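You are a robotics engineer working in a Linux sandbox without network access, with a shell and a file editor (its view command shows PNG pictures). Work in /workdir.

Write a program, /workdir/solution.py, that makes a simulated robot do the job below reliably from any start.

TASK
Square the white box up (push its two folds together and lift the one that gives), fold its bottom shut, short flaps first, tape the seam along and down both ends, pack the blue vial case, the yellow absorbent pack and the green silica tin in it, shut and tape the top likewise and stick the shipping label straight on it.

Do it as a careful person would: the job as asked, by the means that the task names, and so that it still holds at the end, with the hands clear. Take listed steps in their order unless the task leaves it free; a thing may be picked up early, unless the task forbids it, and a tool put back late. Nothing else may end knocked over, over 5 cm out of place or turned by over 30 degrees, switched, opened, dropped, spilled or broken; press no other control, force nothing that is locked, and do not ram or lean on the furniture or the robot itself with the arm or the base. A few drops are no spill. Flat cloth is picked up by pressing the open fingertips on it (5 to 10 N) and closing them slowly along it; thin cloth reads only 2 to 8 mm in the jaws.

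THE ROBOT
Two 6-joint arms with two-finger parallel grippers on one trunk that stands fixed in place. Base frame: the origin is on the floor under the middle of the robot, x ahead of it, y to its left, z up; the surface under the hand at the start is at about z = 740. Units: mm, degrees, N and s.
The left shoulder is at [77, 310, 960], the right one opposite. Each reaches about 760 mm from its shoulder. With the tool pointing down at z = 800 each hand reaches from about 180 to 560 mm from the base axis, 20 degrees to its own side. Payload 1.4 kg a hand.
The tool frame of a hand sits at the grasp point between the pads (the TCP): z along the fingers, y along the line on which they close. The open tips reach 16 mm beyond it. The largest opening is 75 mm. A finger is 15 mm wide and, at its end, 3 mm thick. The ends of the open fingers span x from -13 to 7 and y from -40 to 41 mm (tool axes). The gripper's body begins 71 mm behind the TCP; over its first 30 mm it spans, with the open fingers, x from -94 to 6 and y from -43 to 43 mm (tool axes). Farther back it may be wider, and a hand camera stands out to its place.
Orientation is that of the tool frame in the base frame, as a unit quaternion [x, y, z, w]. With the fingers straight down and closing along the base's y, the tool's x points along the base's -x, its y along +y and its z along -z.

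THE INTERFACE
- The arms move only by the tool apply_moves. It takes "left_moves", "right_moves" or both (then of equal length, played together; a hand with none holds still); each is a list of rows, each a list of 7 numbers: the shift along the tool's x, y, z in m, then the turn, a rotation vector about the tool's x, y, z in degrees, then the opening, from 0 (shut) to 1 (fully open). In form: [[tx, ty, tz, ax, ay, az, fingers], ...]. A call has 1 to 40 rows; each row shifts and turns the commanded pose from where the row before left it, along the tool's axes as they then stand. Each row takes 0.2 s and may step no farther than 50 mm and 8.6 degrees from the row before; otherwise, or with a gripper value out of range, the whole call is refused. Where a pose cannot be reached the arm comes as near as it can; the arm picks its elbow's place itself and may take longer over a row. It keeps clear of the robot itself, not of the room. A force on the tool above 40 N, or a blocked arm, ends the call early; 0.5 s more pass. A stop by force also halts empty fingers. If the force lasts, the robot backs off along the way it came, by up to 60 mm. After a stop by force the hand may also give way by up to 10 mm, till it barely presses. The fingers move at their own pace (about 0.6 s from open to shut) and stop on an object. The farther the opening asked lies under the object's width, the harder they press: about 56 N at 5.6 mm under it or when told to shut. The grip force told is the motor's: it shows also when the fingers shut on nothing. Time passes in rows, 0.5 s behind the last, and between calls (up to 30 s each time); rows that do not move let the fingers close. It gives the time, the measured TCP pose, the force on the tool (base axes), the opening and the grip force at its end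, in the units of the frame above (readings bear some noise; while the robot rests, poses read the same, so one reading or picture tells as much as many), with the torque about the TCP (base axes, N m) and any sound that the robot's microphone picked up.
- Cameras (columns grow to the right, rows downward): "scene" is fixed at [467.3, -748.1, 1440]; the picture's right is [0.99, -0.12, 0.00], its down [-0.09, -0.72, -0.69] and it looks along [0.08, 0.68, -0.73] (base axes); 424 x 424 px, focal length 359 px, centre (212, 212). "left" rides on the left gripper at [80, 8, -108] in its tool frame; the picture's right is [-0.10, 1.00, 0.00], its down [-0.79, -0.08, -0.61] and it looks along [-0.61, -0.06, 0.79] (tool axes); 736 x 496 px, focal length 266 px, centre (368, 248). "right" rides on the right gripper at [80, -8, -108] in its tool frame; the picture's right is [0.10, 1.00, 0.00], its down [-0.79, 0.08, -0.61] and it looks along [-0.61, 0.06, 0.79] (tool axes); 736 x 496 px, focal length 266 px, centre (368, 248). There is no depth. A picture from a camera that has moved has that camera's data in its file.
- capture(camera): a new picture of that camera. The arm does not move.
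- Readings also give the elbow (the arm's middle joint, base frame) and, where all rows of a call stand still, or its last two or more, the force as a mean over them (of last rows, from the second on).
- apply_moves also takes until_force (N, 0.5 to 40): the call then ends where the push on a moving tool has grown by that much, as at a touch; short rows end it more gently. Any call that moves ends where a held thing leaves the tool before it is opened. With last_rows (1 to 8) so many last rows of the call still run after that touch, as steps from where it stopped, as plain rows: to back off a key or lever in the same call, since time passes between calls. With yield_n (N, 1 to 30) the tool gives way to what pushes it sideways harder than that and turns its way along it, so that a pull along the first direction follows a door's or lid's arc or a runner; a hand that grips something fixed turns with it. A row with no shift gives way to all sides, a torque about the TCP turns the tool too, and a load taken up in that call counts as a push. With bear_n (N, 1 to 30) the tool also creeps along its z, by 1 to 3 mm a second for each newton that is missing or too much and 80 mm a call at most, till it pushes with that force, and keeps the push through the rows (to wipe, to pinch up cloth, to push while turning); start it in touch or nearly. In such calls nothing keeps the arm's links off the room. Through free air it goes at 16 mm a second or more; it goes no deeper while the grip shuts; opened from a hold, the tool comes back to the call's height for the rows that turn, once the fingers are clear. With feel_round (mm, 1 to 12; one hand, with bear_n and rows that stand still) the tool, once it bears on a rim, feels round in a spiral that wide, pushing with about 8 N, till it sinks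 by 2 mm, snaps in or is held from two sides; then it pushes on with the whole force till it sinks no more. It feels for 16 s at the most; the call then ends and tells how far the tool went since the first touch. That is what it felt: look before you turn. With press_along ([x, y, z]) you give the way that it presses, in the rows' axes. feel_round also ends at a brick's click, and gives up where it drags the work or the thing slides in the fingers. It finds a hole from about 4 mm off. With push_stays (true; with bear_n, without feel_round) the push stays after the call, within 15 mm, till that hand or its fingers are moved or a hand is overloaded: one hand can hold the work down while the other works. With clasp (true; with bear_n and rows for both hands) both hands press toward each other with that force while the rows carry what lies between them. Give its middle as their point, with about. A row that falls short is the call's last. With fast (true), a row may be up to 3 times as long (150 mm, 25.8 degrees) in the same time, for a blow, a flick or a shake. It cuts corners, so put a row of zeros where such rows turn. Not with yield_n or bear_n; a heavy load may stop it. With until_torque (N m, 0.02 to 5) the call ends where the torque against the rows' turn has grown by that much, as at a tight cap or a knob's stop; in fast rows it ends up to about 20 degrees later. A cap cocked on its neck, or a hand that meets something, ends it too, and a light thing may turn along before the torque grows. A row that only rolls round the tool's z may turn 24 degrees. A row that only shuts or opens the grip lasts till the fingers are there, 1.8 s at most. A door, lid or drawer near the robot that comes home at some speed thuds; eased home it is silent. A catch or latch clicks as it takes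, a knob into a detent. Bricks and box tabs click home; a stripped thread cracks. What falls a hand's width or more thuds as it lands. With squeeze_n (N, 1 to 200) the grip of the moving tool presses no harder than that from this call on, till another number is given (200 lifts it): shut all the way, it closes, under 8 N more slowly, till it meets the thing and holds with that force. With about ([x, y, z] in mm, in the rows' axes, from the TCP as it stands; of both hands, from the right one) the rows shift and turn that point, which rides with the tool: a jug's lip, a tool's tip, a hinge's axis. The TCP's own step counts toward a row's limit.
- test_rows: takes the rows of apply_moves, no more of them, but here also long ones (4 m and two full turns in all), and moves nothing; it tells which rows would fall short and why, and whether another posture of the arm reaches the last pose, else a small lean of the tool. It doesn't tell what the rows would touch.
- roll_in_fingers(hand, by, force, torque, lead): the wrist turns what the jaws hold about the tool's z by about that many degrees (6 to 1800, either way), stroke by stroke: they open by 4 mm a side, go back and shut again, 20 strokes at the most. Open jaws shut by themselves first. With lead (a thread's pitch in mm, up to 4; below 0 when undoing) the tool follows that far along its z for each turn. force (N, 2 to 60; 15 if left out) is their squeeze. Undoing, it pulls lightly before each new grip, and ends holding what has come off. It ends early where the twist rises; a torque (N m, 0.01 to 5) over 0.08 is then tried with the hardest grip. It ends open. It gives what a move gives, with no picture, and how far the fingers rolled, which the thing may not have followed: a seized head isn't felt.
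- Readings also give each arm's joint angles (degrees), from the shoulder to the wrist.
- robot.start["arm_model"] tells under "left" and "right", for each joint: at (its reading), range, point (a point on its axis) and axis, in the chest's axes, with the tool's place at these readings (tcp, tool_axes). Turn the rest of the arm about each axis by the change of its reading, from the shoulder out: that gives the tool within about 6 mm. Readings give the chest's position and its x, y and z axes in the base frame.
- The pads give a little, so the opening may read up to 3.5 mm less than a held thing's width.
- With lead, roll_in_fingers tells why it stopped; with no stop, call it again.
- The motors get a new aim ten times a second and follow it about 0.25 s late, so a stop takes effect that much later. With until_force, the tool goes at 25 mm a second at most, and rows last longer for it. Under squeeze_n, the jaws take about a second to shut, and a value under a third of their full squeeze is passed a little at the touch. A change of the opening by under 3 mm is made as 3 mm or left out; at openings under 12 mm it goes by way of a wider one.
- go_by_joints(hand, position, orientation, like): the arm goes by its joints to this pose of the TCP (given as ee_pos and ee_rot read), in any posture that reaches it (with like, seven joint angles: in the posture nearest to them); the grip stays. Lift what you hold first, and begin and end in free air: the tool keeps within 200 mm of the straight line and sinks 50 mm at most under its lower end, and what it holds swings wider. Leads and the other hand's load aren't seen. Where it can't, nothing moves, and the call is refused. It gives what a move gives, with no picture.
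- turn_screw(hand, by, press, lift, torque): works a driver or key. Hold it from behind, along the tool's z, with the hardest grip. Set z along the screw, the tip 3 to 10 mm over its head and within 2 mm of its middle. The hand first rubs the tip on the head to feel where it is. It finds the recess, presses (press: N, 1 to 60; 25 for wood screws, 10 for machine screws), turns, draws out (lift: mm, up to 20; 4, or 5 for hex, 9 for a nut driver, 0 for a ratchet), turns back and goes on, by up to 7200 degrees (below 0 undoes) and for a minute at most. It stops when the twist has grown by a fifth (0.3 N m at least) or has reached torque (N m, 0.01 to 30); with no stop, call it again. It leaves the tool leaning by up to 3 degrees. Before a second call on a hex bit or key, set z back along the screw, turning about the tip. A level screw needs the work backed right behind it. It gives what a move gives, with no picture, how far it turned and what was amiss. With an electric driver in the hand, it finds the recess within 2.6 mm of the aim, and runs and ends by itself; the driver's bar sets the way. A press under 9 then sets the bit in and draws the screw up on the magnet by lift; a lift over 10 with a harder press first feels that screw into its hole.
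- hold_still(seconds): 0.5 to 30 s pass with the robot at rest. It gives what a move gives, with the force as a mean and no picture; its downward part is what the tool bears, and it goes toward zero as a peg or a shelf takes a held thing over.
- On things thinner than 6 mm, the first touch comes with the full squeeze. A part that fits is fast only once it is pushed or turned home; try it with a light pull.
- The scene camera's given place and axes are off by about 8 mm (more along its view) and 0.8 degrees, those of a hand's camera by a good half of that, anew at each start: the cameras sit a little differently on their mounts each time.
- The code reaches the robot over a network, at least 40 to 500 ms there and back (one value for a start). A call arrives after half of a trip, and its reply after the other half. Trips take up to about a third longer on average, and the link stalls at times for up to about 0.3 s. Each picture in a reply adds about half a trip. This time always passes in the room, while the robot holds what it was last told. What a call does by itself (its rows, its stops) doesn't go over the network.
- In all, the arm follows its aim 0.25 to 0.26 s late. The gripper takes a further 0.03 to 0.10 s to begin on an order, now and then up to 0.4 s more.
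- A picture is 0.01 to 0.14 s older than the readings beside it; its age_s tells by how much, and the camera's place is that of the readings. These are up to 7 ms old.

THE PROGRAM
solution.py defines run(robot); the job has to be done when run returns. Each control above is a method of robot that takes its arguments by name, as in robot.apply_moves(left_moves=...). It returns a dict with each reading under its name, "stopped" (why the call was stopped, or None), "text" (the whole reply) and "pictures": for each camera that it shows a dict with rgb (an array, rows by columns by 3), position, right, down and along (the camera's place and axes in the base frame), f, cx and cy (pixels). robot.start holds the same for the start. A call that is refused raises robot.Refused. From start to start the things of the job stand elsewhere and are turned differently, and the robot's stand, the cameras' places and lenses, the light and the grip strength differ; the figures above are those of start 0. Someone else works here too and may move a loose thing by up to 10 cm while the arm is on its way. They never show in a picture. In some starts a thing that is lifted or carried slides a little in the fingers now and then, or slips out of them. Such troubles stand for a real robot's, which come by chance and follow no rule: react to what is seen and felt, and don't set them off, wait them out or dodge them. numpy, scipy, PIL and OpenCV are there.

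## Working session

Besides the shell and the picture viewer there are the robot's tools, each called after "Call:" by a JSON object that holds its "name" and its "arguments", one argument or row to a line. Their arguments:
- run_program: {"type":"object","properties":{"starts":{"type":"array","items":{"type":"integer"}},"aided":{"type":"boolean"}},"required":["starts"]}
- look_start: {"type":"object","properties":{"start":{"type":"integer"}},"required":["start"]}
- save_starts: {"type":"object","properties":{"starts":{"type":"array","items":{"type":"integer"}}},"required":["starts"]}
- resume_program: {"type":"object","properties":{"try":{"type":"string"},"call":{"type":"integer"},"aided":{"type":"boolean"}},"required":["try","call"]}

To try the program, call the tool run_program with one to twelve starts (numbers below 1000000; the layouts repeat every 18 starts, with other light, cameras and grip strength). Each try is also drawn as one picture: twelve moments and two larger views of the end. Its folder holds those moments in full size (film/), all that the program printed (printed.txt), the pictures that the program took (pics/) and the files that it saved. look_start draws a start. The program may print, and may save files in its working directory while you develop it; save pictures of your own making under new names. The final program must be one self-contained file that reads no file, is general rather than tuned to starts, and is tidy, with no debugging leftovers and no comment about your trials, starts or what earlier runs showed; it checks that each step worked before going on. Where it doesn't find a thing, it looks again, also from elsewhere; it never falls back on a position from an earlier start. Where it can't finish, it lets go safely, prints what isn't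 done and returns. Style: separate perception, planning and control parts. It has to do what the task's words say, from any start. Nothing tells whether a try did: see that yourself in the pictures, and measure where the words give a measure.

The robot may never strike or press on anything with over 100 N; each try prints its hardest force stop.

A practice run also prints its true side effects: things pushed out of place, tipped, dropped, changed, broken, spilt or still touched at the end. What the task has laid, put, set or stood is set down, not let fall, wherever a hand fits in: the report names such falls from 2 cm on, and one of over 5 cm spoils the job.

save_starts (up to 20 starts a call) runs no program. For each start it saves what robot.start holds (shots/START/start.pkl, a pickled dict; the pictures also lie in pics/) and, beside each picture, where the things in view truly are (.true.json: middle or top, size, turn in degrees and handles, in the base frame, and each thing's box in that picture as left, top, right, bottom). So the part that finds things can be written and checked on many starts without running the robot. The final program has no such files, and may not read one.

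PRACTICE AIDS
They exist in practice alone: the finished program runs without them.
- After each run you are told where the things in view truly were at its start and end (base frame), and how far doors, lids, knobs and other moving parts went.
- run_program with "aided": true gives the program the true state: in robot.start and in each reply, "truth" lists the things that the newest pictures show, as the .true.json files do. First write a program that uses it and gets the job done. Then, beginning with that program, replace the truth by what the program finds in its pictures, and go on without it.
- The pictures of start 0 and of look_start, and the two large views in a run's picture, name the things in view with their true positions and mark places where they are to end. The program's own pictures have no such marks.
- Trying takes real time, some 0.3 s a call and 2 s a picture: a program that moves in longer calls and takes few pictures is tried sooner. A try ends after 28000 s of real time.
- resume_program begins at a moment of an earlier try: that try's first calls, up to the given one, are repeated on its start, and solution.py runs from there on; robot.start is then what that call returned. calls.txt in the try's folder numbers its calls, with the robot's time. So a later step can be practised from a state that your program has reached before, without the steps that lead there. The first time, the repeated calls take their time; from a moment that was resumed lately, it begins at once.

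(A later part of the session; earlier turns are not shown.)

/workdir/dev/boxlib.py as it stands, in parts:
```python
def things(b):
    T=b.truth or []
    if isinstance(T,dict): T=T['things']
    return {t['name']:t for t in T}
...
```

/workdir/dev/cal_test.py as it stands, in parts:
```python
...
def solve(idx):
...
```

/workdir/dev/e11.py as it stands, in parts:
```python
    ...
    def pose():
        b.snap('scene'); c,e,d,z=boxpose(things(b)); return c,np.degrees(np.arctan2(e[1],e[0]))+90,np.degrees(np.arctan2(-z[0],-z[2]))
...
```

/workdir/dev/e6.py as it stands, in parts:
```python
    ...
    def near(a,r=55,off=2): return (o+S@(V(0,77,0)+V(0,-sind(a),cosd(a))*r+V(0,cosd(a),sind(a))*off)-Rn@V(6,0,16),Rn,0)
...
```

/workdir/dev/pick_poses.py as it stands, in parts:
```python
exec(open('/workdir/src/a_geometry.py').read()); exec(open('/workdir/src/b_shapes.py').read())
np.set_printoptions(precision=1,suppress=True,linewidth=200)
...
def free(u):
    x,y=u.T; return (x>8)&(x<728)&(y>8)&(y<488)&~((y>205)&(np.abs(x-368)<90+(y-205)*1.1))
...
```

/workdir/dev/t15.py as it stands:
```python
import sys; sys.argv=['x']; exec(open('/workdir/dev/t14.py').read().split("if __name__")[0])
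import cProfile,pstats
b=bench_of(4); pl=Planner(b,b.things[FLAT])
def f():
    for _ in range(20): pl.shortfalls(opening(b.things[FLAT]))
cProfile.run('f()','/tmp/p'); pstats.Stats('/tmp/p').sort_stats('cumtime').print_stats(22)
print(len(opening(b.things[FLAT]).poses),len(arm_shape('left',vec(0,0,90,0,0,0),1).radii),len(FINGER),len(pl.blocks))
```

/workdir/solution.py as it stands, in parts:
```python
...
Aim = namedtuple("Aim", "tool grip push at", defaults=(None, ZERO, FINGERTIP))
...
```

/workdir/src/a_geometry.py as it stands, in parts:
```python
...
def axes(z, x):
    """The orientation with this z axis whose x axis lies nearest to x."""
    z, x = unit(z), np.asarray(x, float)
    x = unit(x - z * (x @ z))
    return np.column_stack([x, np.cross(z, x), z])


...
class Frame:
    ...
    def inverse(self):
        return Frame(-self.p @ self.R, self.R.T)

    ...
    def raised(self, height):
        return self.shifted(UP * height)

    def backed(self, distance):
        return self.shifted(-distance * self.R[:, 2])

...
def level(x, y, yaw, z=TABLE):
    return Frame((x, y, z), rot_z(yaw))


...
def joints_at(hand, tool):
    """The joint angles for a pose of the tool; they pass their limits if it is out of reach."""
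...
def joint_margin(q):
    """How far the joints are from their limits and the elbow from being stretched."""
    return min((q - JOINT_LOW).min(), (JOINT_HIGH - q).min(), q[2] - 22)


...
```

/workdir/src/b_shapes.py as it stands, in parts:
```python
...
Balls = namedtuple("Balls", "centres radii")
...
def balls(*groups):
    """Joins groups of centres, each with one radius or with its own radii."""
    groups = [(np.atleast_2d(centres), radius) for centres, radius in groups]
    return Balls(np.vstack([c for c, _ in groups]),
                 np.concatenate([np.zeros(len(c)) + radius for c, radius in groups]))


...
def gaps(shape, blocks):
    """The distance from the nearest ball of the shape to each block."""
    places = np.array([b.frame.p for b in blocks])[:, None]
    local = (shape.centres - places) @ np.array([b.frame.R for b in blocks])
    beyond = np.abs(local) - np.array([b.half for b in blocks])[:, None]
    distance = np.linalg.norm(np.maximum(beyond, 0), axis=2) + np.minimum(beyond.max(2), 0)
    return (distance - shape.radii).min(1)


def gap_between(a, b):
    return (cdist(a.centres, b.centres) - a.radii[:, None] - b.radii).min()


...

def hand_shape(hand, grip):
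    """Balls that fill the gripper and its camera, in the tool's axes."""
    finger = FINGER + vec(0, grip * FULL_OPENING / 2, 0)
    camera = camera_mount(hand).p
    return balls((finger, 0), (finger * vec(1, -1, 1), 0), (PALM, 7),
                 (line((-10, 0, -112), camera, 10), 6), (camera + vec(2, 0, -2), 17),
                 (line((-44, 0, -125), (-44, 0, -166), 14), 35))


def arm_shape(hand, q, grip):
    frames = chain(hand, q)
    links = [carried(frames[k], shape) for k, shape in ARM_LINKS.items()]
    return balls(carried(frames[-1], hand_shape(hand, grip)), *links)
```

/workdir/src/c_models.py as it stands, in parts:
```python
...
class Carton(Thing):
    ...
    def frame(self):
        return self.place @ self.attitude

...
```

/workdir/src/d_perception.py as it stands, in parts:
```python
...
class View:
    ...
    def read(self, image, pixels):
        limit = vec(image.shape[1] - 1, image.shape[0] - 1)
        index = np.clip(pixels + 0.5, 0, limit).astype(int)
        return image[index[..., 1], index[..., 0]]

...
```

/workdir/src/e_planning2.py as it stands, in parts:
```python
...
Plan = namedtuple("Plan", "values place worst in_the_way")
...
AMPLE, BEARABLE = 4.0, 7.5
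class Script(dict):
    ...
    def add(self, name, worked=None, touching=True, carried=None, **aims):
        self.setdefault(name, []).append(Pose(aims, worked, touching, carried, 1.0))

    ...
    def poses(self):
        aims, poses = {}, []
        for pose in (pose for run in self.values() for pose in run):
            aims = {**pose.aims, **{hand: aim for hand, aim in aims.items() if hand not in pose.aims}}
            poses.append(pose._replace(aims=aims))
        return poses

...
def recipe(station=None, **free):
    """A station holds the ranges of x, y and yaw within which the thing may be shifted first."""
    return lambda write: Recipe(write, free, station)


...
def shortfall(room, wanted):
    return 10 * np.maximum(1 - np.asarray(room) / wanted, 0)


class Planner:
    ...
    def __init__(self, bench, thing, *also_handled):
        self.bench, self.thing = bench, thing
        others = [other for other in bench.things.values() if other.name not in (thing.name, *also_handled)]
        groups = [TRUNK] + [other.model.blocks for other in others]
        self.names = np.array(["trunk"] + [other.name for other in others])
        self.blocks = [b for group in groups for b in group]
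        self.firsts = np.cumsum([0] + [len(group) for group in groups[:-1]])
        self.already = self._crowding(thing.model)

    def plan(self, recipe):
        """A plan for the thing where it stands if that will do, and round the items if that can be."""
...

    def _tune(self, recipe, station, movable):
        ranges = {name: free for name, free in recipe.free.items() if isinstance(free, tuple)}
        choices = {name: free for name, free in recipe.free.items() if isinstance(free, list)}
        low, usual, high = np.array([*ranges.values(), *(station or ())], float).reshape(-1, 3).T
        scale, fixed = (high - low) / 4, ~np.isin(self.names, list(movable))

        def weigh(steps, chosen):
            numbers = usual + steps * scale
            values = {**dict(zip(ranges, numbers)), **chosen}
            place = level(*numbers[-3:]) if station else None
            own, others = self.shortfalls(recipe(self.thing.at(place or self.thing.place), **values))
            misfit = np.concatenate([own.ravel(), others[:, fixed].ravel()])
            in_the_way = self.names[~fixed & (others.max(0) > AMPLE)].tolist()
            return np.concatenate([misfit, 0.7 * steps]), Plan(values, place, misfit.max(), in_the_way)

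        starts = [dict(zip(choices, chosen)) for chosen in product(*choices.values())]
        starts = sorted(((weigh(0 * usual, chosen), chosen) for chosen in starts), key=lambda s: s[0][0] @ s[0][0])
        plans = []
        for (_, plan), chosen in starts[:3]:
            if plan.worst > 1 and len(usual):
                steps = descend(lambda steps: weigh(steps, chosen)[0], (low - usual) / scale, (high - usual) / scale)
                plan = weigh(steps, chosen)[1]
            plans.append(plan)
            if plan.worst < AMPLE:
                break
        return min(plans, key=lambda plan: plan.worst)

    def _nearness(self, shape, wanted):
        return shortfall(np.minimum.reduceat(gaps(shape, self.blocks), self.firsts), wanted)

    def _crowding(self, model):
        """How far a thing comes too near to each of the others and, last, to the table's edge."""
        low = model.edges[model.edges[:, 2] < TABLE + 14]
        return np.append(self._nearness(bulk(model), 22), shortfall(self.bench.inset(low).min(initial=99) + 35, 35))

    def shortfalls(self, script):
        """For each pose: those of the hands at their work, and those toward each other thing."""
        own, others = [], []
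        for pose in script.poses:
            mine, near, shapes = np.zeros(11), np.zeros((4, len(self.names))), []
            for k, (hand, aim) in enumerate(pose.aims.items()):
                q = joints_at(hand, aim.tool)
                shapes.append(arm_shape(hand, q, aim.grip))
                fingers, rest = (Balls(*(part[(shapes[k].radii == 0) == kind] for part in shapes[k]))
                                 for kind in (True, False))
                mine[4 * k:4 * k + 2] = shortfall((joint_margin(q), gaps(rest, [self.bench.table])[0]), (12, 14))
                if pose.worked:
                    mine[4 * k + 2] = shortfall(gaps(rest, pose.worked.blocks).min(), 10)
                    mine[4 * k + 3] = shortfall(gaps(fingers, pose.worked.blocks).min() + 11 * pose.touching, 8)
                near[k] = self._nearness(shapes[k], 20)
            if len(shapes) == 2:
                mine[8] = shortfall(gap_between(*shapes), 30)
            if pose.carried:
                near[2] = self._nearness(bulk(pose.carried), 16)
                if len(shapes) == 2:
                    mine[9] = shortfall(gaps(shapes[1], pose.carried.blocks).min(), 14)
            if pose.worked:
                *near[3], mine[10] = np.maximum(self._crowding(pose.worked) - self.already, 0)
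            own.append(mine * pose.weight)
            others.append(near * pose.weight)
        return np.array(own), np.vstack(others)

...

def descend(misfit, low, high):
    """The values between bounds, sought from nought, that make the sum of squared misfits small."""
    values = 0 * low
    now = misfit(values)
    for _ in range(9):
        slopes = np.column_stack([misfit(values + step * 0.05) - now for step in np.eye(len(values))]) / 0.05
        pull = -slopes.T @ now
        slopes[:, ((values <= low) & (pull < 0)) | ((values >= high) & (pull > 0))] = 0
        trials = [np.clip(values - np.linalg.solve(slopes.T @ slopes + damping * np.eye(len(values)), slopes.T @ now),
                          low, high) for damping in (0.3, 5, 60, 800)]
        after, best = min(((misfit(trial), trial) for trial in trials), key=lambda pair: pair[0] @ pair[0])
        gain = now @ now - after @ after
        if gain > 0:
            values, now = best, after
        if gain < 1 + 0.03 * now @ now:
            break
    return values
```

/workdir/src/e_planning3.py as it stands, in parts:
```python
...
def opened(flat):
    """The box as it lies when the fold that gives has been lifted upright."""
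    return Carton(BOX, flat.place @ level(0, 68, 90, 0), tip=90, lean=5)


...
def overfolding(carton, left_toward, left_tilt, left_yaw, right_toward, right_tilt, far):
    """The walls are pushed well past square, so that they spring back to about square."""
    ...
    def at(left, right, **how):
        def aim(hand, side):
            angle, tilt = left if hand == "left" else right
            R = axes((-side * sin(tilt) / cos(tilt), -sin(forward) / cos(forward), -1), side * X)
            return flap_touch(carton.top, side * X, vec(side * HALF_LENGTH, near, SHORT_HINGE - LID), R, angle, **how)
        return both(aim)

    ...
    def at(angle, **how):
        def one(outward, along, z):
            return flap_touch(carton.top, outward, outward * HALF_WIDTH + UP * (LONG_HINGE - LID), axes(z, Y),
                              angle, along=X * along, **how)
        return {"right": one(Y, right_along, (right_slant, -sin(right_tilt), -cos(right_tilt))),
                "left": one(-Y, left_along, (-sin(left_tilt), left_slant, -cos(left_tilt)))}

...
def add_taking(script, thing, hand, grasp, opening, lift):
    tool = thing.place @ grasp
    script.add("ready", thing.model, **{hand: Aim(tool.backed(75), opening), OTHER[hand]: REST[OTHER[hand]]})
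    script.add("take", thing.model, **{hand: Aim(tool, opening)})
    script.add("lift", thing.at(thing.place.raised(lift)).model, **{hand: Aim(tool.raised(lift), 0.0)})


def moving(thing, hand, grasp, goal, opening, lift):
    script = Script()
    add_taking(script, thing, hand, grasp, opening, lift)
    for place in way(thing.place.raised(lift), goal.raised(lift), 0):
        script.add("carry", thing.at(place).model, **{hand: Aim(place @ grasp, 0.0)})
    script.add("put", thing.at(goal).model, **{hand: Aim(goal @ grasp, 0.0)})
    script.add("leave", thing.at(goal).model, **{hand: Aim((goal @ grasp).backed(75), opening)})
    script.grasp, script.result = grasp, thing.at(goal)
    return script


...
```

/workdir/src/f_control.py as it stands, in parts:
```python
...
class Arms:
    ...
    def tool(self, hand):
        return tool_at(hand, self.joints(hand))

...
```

View /workdir/v/a.png

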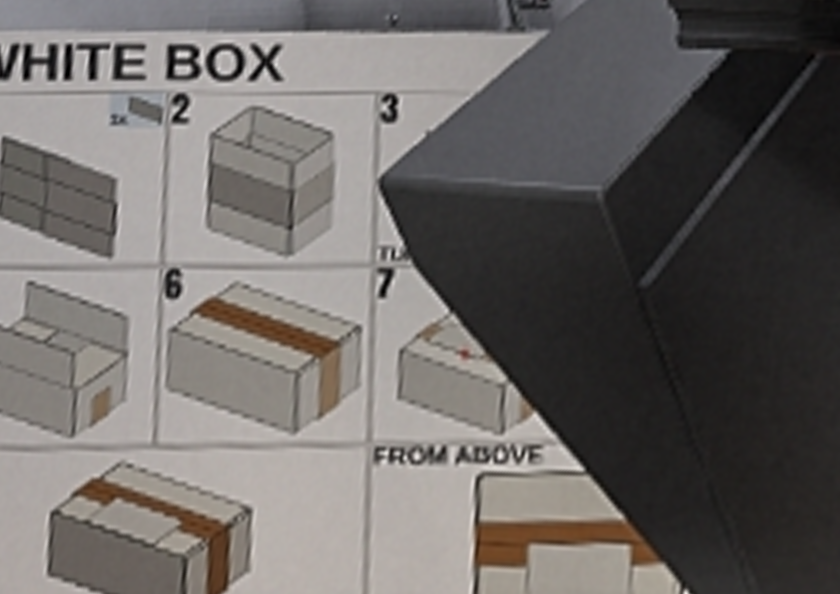

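```bash
cd /workdir; export OMP_NUM_THREADS=1; python - <<'E'
import re
def sub(f,a,b):
    s=open(f).read(); assert s.count(a)==1,(f,a,s.count(a)); open(f,'w').write(s.replace(a,b))
sub('src/b_shapes.py','''    places = np.array([b.frame.p for b in blocks])[:, None]
    local = (shape.centres - places) @ np.array([b.frame.R for b in blocks])
    beyond = np.abs(local) - np.array([b.half for b in blocks])[:, None]
    distance = np.linalg.norm(np.maximum(beyond, 0), axis=2) + np.minimum(beyond.max(2), 0)
''','''    places, halves = np.array([(b.frame.p, b.half) for b in blocks]).transpose(1, 0, 2)[..., None]
    local = np.array([b.frame.R.T for b in blocks]) @ (shape.centres.T.copy() - places)
    beyond = np.abs(local) - halves
    distance = np.sqrt((np.maximum(beyond, 0) ** 2).sum(1)) + np.minimum(beyond.max(1), 0)
''')
sub('src/b_shapes.py','''    return (cdist(a.centres, b.centres) - a.radii[:, None] - b.radii).min()
''','''    def facing(shape, other):
        beyond = shape.centres - np.clip(shape.centres, other.centres.min(0), other.centres.max(0))
        distance = np.linalg.norm(beyond, axis=1)
        return distance < max(distance.min() + 1, 140)

    i, j = facing(a, b), facing(b, a)
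    return (cdist(a.centres[i], b.centres[j]) - a.radii[i, None] - b.radii[j]).min()
''')
sub('src/b_shapes.py','def hand_shape(','@lru_cache(maxsize=64)\ndef hand_shape(')
sub('src/a_geometry.py','''    return np.column_stack([x, np.cross(z, x), z])''','''    y = z[[1, 2, 0]] * x[[2, 0, 1]] - z[[2, 0, 1]] * x[[1, 2, 0]]
    return np.array([x, y, z]).T''')
sub('src/e_planning3.py','''    script.add("lift", thing.at(thing.place.raised(lift)).model, **{hand: Aim(tool.raised(lift), 0.0)})''','''    script.add("lift", **{hand: Aim(tool.raised(lift), 0.0)})''')
sub('src/e_planning3.py','''        script.add("carry", thing.at(place).model, **{hand: Aim(place @ grasp, 0.0)})
    script.add("put", thing.at(goal).model, **{hand: Aim(goal @ grasp, 0.0)})
    script.add("leave", thing.at(goal).model, **{hand: Aim((goal @ grasp).backed(75), opening)})
''','''        script.add("carry", carried=thing.at(place).model, **{hand: Aim(place @ grasp, 0.0)})
    script.add("put", **{hand: Aim(goal @ grasp, 0.0)})
    for back in (0, 75):
        script.add("leave", thing.at(goal).model, **{hand: Aim((goal @ grasp).backed(back), opening)})
''')
s=open('src/e_planning2.py').read()
a=s.index('    def _tune('); b=s.index('    def _nearness')
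s=s[:a]+'''    def _tune(self, recipe, station, movable):
        ranges = {name: free for name, free in recipe.free.items() if isinstance(free, tuple)}
        choices = {name: free for name, free in recipe.free.items() if isinstance(free, list)}
        choices = [dict(zip(choices, chosen)) for chosen in product(*choices.values())]
        low, usual, high = np.array([*ranges.values(), *(station or ())], float).reshape(-1, 3).T
        scale, fixed = (high - low) / 4, ~np.isin(self.names, list(movable))
        low, high = (low - usual) / scale, (high - usual) / scale

        def weigh(steps, chosen):
            numbers = usual + steps * scale
            values = {**dict(zip(ranges, numbers)), **chosen}
            place = level(*numbers[-3:]) if station else None
            own, others = self.shortfalls(recipe(self.thing.at(place or self.thing.place), **values))
            misfit = np.concatenate([own.ravel(), others[:, fixed].ravel()])
            in_the_way = self.names[~fixed & (others.max(0) > AMPLE)].tolist()
            return np.concatenate([misfit, 0.7 * steps]), Plan(values, place, misfit.max(), in_the_way)

        def best(starts, count):
            return sorted(starts, key=lambda start: np.linalg.norm(weigh(*start)[0]))[:count]

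        def starts():
            yield from best([(0 * usual, chosen) for chosen in choices], 2)
            random = np.random.default_rng(0)
            yield from best([(0.8 * random.uniform(low, high), choices[k % len(choices)])
                             for k in range(5 * len(usual))], 2)

        plans = []
        for steps, chosen in starts():
            if len(usual):
                steps = descend(lambda steps: weigh(steps, chosen)[0], steps, low, high)
            plans.append(weigh(steps, chosen)[1])
            if plans[-1].worst < AMPLE + 0.8 * (len(plans) - 1) or recipe.station and not station:
                break
        return min(plans, key=lambda plan: plan.worst)

'''+s[b:]
a=s.index('                q = joints_at(hand, aim.tool)\n                shapes.append'); b=s.index('            if len(shapes) == 2:\n                mine[8]')
s=s[:a]+'''                shape, fingers, rest, mine[4 * k:4 * k + 2], near[k] = self._posture(hand, aim)
                shapes.append(shape)
                if pose.worked:
                    mine[4 * k + 2] = shortfall(gaps(rest, pose.worked.blocks).min(), 10)
                    mine[4 * k + 3] = shortfall(gaps(fingers, pose.worked.blocks).min() + 11 * pose.touching, 8)
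'''+s[b:]
s=s.replace('''    def shortfalls(self, script):''','''    def _posture(self, hand, aim):
        """The arm's shape, whole and in two parts, and its shortfalls that the work has no part in."""
        key = hand, aim.grip, aim.tool.p.tobytes(), aim.tool.R.tobytes()
        if key not in self._postures:
            q = joints_at(hand, aim.tool)
            shape = arm_shape(hand, q, aim.grip)
            fingers, rest = (Balls(*(part[(shape.radii == 0) == kind] for part in shape)) for kind in (True, False))
            own = shortfall((joint_margin(q), gaps(rest, [self.bench.table])[0]), (12, 14))
            if len(self._postures) > 1000:
                self._postures.clear()
            self._postures[key] = shape, fingers, rest, own, self._nearness(shape, 20)
        return self._postures[key]

    def shortfalls(self, script):''')
s=s.replace('''        self.already = self._crowding(thing.model)
''','''        self.already = self._crowding(thing.model)
        self._postures = {}
''')
a=s.index('def descend(')
s=s[:a]+'''def descend(misfit, values, low, high):
    """The values between bounds, sought from the ones given, that make the sum of squared misfits small."""
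    now = misfit(values)
    for _ in range(10):
        if np.abs(now).max() < 1.5:
            break
        slopes = np.column_stack([misfit(values + step * 0.05) - now for step in np.eye(len(values))]) / 0.05
        pull = -slopes.T @ now
        slopes[:, ((values <= low) & (pull < 0)) | ((values >= high) & (pull > 0))] = 0
        trials = [np.clip(values - np.linalg.solve(slopes.T @ slopes + damping * np.eye(len(values)), slopes.T @ now),
                          low, high) for damping in (0.3, 5, 60, 800)]
        after, best = min(((misfit(trial), trial) for trial in trials), key=lambda pair: pair[0] @ pair[0])
        gain = now @ now - after @ after
        if gain > 0:
            values, now = best, after
        if gain < 1 + 0.03 * now @ now:
            break
    return values
'''
open('src/e_planning2.py','w').write(s)
E
sed -i 's/    for _ in range(20): pl.shortfalls/    for _ in range(20): pl._postures.clear(); pl.shortfalls/' dev/t15.py; python dev/t15.py | cut -c1-130 | tail -28 | head -12
cat >> dev/t15.py <<'E'
s=overfolding(opened(b.things[FLAT]))
for n,r in s.items():
  for p in r:
    if p.worked and n in('ready','take','push','clear'):
        pass
for k,p in enumerate(s.poses[:7]):
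    a=p.aims['left']; sh=arm_shape('left',joints_at('left',a.tool),a.grip); m=sh.radii>0
    d=[gaps(balls((c,r)),p.worked.blocks) for c,r in zip(sh.centres[m],sh.radii[m])]; d=np.array(d); i,j=np.unravel_index(d.argmin(),d.shape)
    print(k,d.min().round(1),a.tool.inverse@sh.centres[m][i],sh.radii[m][i],'block',j,b.things[FLAT].place.inverse@sh.centres[m][i],joints_at('left',a.tool))
E
python dev/t15.py | tail -7
```

```text
   List reduced from 197 to 22 due to restriction <22>

   ncalls  tottime  percall  cumtime  percall filename:lineno(function)
        1    0.000    0.000    1.394    1.394 {built-in method builtins.exec}
        1    0.000    0.000    1.394    1.394 <string>:1(<module>)
        1    0.007    0.007    1.394    1.394 /workdir/dev/t15.py:4(f)
       20    0.020    0.001    1.023    0.051 /workdir/src/e_planning2.py:159(shortfalls)
     1440    0.013    0.000    0.538    0.000 /workdir/src/e_planning2.py:146(_posture)
     4540    0.289    0.000    0.416    0.000 /workdir/src/b_shapes.py:26(gaps)
    80/20    0.001    0.000    0.361    0.018 /workdir/src/e_planning2.py:48(__call__)
       20    0.001    0.000    0.361    0.018 /workdir/src/e_planning3.py:73(opening)
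       20    0.004    0.000    0.331    0.017 /workdir/src/e_planning3.py:94(overfolding)
0 57.0 [-88. -39. -77.] 7.0 block 0 [ 20.  237.5 154.9] [ -8.8  42.7 110.1  -8.9  40.4  -3.3]
1 37.0 [-88. -39. -77.] 7.0 block 0 [ 20.  217.5 154.9] [-11.5  43.2 109.5 -10.6  38.8  -6.1]
2 16.7 [-88. -39. -77.] 7.0 block 9 [ 20.  217.5 154.9] [-11.5  43.2 109.5 -10.6  38.8  -6.1]
3 -3.5 [-88. -39. -77.] 7.0 block 9 [ 20.  217.5 154.9] [-11.5  43.2 109.5 -10.6  38.8  -6.1]
4 -5.9 [-73.3 -23.4 -77. ] 7.0 block 0 [ 15.  229.8 138. ] [-11.5  43.2 109.5 -10.6  38.8  -6.1]
5 24.5 [-58.7 -39.  -77. ] 7.0 block 0 [ -4.2 265.3 153.5] [ -5.3  39.9 110.2  -3.5  42.4   0.5]
6 226.5 [ -0.    7.8 -77. ] 7.0 block 10 [-218.   352.2  316.8] [-10. -25. 125.  45.  10.  -0.]
```

```bash
cd /workdir; export OMP_NUM_THREADS=1; (timeout 550 python dev/t14.py 14 > /tmp/o14.txt 2>&1 &) ; timeout 550 python dev/t14.py 4 -v | sed "s/'//g" | cut -c1-420; cat /tmp/o14.txt
```

```text
START 4
FAIL opening (496,-94,1) ->(542,-117,1) w=15.9 t=12 [pack] marg2@next then23=4 body2@next push13=16 {left_toward: -50.0, left_tilt: 36.3, right_toward: 15.0, right_tilt: 22.0}
  setting_aside (488,155,81)  w=0.3 t=0   {tilt: 4.4, spin: 0.0, turn: 6.7, lift: 55.5, end: 0.0, flipped: 1.0}
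   now (480,460,88)
  dragging (496,-94,1)  w=0.0 t=0   {tilt: 28.0, apart: 110.0, near: 10.0, bow: 0.0}
overfolding (541,-49,91)  w=4.1 t=7 [case] marg2@then14=4 {left_toward: -48.9, left_tilt: 64.8, left_yaw: 41.4, right_toward: 12.6, right_tilt: 25.9, far: -24.8}
  setting_aside (487,284,-88)  w=1.4 t=1   {tilt: 21.8, spin: 0.0, turn: 40.2, lift: 48.2, end: 0.0, flipped: 1.0}
   now (380,580,-47)
standing_up (541,-49,91)  w=1.6 t=1   {x: 395.7, y: -8.8, yaw: 91.6, pitch: 17.5, last: 21.1, lift: 50.0, up: 14.1}
folding_short (396,-9,92)  w=0.2 t=0   {forward: 8.0, near: -8.0}
taping (396,-9,92) ->(504,-67,134) w=2.2 t=8   {hold_along: 70.5, hold_tilt: 55.7, brace_along: 44.1, brace_toward: 131.2, brace_tilt: 76.0, brace_grip: 0.6, flip: 0.0}
  shifting (396,-9,92)  w=0.6 t=1   {left_toward: -67.5, left_tilt: 42.2, right_toward: 62.0, right_tilt: 63.5, left_roll: 44.1, right_roll: -30.6, follow: 0.3, near: 14.5, up: 21.7, bow: 1.0}
folding_long (504,-67,134)  w=0.0 t=0   {right_along: -7.6, right_slant: 0.3, right_tilt: 38.1, left_along: 19.9, left_slant: 0.2, left_tilt: 55.0}
parking_gun (571,-426,11)  w=0.0 t=0   {x: 520.0, y: -420.0, yaw: 62.0, lift: 25.0}
   gun (520,-420,62)
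laying_down (504,-67,134) ->(490,6,90) w=4.8 t=11  marg1@leave12=4 trunk/1@then13=5 {x: 517.5, y: -6.7, yaw: 89.3, cant: 14.6, roll: 16.6, up: 30.0}
  shifting (504,-67,134)  w=0.4 t=0   {left_toward: -50.0, left_tilt: 45.0, right_toward: 54.6, right_tilt: 42.0, left_roll: 0.0, right_roll: 0.2, follow: 0.5, near: 0.0, up: 10.0, bow: 0.0}
standing_up (518,-7,89)  w=0.3 t=2   {x: 424.1, y: -4.9, yaw: 91.0, pitch: 19.1, last: 17.1, lift: 50.0, up: 26.0}
packing (424,-5,91)  w=0.0 t=0   {tilt: 13.1, ahead: 15.2, along: -4.6, cant: 11.8, spin: 0.0, end: 0.0, flipped: 0.0}
packing (424,-5,91) ->(437,150,125) w=5.4 t=3  marg1@ready0=5 {tilt: 14.5, ahead: 26.0, along: 4.3, cant: 9.8, spin: 7.7, end: 180.0, flipped: 0.0}
  shifting (424,-5,91)  w=1.5 t=1   {left_toward: -63.0, left_tilt: 52.5, right_toward: 78.6, right_tilt: 56.7, left_roll: 10.4, right_roll: -15.1, follow: 0.6, near: -22.8, up: 9.9, bow: 0.0}
packing (437,150,125) ->(398,-157,87) w=1.0 t=2   {tilt: 13.3, ahead: 13.7, along: 12.0, cant: 7.9, spin: 52.2, end: 180.0, flipped: 1.0}
  shifting (437,150,125)  w=0.4 t=1   {left_toward: -58.6, left_tilt: 46.8, right_toward: 51.9, right_tilt: 48.9, left_roll: 16.9, right_roll: -30.9, follow: 0.9, near: 0.0, up: 18.2, bow: 0.0}
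folding_short (398,-157,87)  w=0.2 t=0   {forward: 8.0, near: -8.0}
taping (398,-157,87) ->(495,-72,132) w=5.6 t=9  held@finish17=5 trunk/0@finish22=6 {hold_along: 82.8, hold_tilt: 57.1, brace_along: 49.6, brace_toward: 131.5, brace_tilt: 58.2, brace_grip: 0.6, flip: 180.0}
  shifting (398,-157,87)  w=0.2 t=0   {left_toward: -50.0, left_tilt: 45.0, right_toward: 58.8, right_tilt: 42.0, left_roll: 0.0, right_roll: -1.5, follow: 0.5, near: -0.4, up: 10.0, bow: 0.0}
folding_long (495,-72,132)  w=0.0 t=0   {right_along: -7.6, right_slant: 0.3, right_tilt: 38.1, left_along: 19.9, left_slant: 0.2, left_tilt: 55.0}
returning_gun (520,-420,62)  w=0.0 t=0   {lift: 50.0}
START 14
FAIL opening (469,-111,7) ->(505,-205,14) w=15.9 t=15 [' tin'] marg1@next then29=8 marg2@next then23=10 body2@next push13=16 trunk/0@next then23=5 pe gun/1@take1=5 
  setting_aside (321,-315,-1)  w=0.7 t=0   
   now (320,-520,-1)
  dragging (469,-111,7)  w=0.0 t=0   
FAIL overfolding (489,-139,104)  w=10.3 t=8  marg1@then20=8 marg2@then14=10 body2@push4=7 trunk/0@then14=5 feeder/0@push5=4 
standing_up (489,-139,104) ->(503,-39,90) w=3.8 t=4  marg2@ready0=4 
  shifting (489,-139,104)  w=0.9 t=0   
folding_short (388,-15,90)  w=0.2 t=0   
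taping (388,-15,90) ->(504,-67,134) w=2.2 t=8   
  shifting (388,-15,90)  w=0.0 t=1   
folding_long (504,-67,134)  w=0.0 t=0   
parking_gun (614,-448,-6)  w=0.0 t=0   
```

```bash
cd /workdir; cat dev/gunlib.py | head -40; cat /tmp/o14.txt | tail -14; cat dev/e10.py | cut -c1-250
```

```text
Z3=np.zeros(3)
ROLLER=V(143.5,-50,0); ROLL=V(38.5,10,0)
def gripof(tau,flip,u=-62,w=-8):
    z=V(np.sin(np.radians(tau)),0,-np.cos(np.radians(tau))); x=V(-1,0,0)*(-1 if flip else 1)
    return V(u,-18,w),frame(z,x)
def gunR(sa,g):
    s=V(np.cos(np.radians(sa)),np.sin(np.radians(sa)),0); up=V(0,0,1)
    u=-up*np.cos(np.radians(g))-s*np.sin(np.radians(g)); v=-s*np.cos(np.radians(g))+up*np.sin(np.radians(g))
    return np.column_stack([u,v,np.cross(u,v)])
def at(G,o,R,pt=Z3):
    o=o-R@pt; return o+R@G[0],R@G[1]
def lookat(hand,target,dist,az,el,roll=0):
    d=Rz(az)@V(np.cos(np.radians(el)),0,-np.sin(np.radians(el)))
    c0,M0=cam_in_tool(hand); ray=M0@unit(V(0,-0.45,1))
    best=None
    for r in range(-180,180,10):
        A=frame(d,(0,0,-1))@Rz(r); B=frame(ray,(1,0,0)); R=A@B.T; p=target-d*dist-R@c0
        m=min(margin(hand,p,R),15)-abs(r-roll)*0.01
        if best is None or m>best[0]: best=(m,p,R)
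    if best[0]<0: print('lookat margin',best[0])
    return best[1:]
def clasp(hand,c,yaw,psi,beta,half=113):
    s=SIDE[hand]; n=V(0,-s,0); fin=Ry(psi)@V(0,0,1); z=n*np.cos(np.radians(beta))-fin*np.sin(np.radians(beta))
    R=Rz(yaw)@frame(z,-fin); tip=V(6 if beta>0 else -12,0,16)
    return c-Rz(yaw)@n*half-R@tip,R
LYING=np.column_stack([(0,-1,0),(0,0,1),(-1,0,0)])@np.diag([1,1,1.0])
FAIL laying_down (504,-67,134) ->(423,-43,85) w=10.1 t=27  marg2@leave12=10 trunk/1@then13=7 feeder/0@leave10=9 
  shifting (504,-67,134)  w=0.4 t=0   
standing_up (440,-10,91) ->(537,-15,91) w=0.3 t=3   
  shifting (440,-10,91)  w=1.0 t=0   
packing (423,-11,89)  w=0.0 t=0   
FAIL packing (423,-11,89) ->(377,9,73) w=9.4 t=4  marg1@above3=8 body1@lower6=4 fing1@leave7=8 feeder/0@take1=9 
  shifting (423,-11,89)  w=4.0 t=3  feeder/0@leave8=4 
packing (377,9,73) ->(365,-101,97) w=1.2 t=1   
  shifting (377,9,73)  w=3.1 t=1  feeder/0@ready0=3 
folding_short (365,-101,97)  w=0.2 t=0   
taping (365,-101,97) ->(504,-61,134) w=5.6 t=8  trunk/0@finish22=6 
  shifting (365,-101,97)  w=0.0 t=0   
folding_long (504,-61,134)  w=0.0 t=0   
returning_gun (520,-420,62)  w=0.0 t=0   
def run(robot):
    b=Bot(robot); b.restore('050_start4/state'); b.verbose=False; up=V(0,0,1)
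    b.world['pack']=block((490,178,755),(90,52,30),Rz(-100)); del b.world['gun']
    b.look(); set_box(b); o,S=seam(b); g,where=taper(b,o,S); G=b.gun
    b.move(right=g(-200,80,10),step=30)
    p,R=at(G,V(490,-487,769),Rz(60))
    b.goq(right=(p+V(-60,20,250),Ry(-20)@R,0))
    b.move(right=[(p+V(-30,0,120),R,0),(p+up*15,R,0)],step=20)
    b.move(right=(p,R,0),step=4); b.pay['right']=(0,Z3); b.gun=None
    b.move(right=[(p,R,0.7),(p,R,0.7),(p-R[:,2]*100,R,0.7)],step=20); b.look()
    b.world['gun']=block((490,-487,769),(307,125,58),Rz(60))
    b.move(right=(V(430,-450,950),None,0))
    def tips(o,S,gap,F=0):
        w={}
        for h in SIDE:
            s=SIDE[h]; R=frame((0.55,-s*0.55,-0.65) if s>0 else (0.35,0.55,-0.75),(0,0,-1)); w[h]=(o+S@V(s*(114+gap),0,-35)-R@V(4,0,16),R,0,S@V(-s*F,0,0))
        return w
    b.goq(**{h:(w[0]+V(0,0,30),w[1],0) for h,w in tips(o,S,50).items()})
    b.move(**tips(o,S,20),step=10); no_box(b)
    b.move(**tips(o,S,0),step=4); b.move(**tips(o,S,0,7)); b.look()
    sa=np.degrees(np.arctan2(S[1,0],S[0,0])); o2=V(425,0,917)
    b.move(**seq([tips(o+(o2-o)*t,Rz(sa+(90-sa)*t),0,7) for t in np.linspace(0,1,16)])); b.look()
    b.move(**tips(o2,Rz(90),0)); b.move(**tips(o2,Rz(90),30),step=6); b.look()
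    b.save('yawed')
    o,S=seam(b); c=o-up*51
    if hasattr(robot,'P'): c=V(425,0,866)
    def cl(c,psi,gap,F=0): return {h:(*clasp2(h,c,0,psi,25,114+gap),1.0,V(0,-SIDE[h]*F,0)) for h in SIDE}
    b.goq(**{h:w[:3] for h,w in cl(c,-65,30).items()})
    b.move(**cl(c,-65,0),step=5); b.move(**cl(c,-65,0,14)); b.look(); print(on_walls(b))
    b.move(**cl(c+V(0,0,30),-65,0,14),step=6); b.look(); print(on_walls(b))
    for psi in (-35,-5,25):
        b.move(**cl(c+V(0,0,30),psi,0,14),turn=3); b.look(); print(on_walls(b))
    b.save()
```

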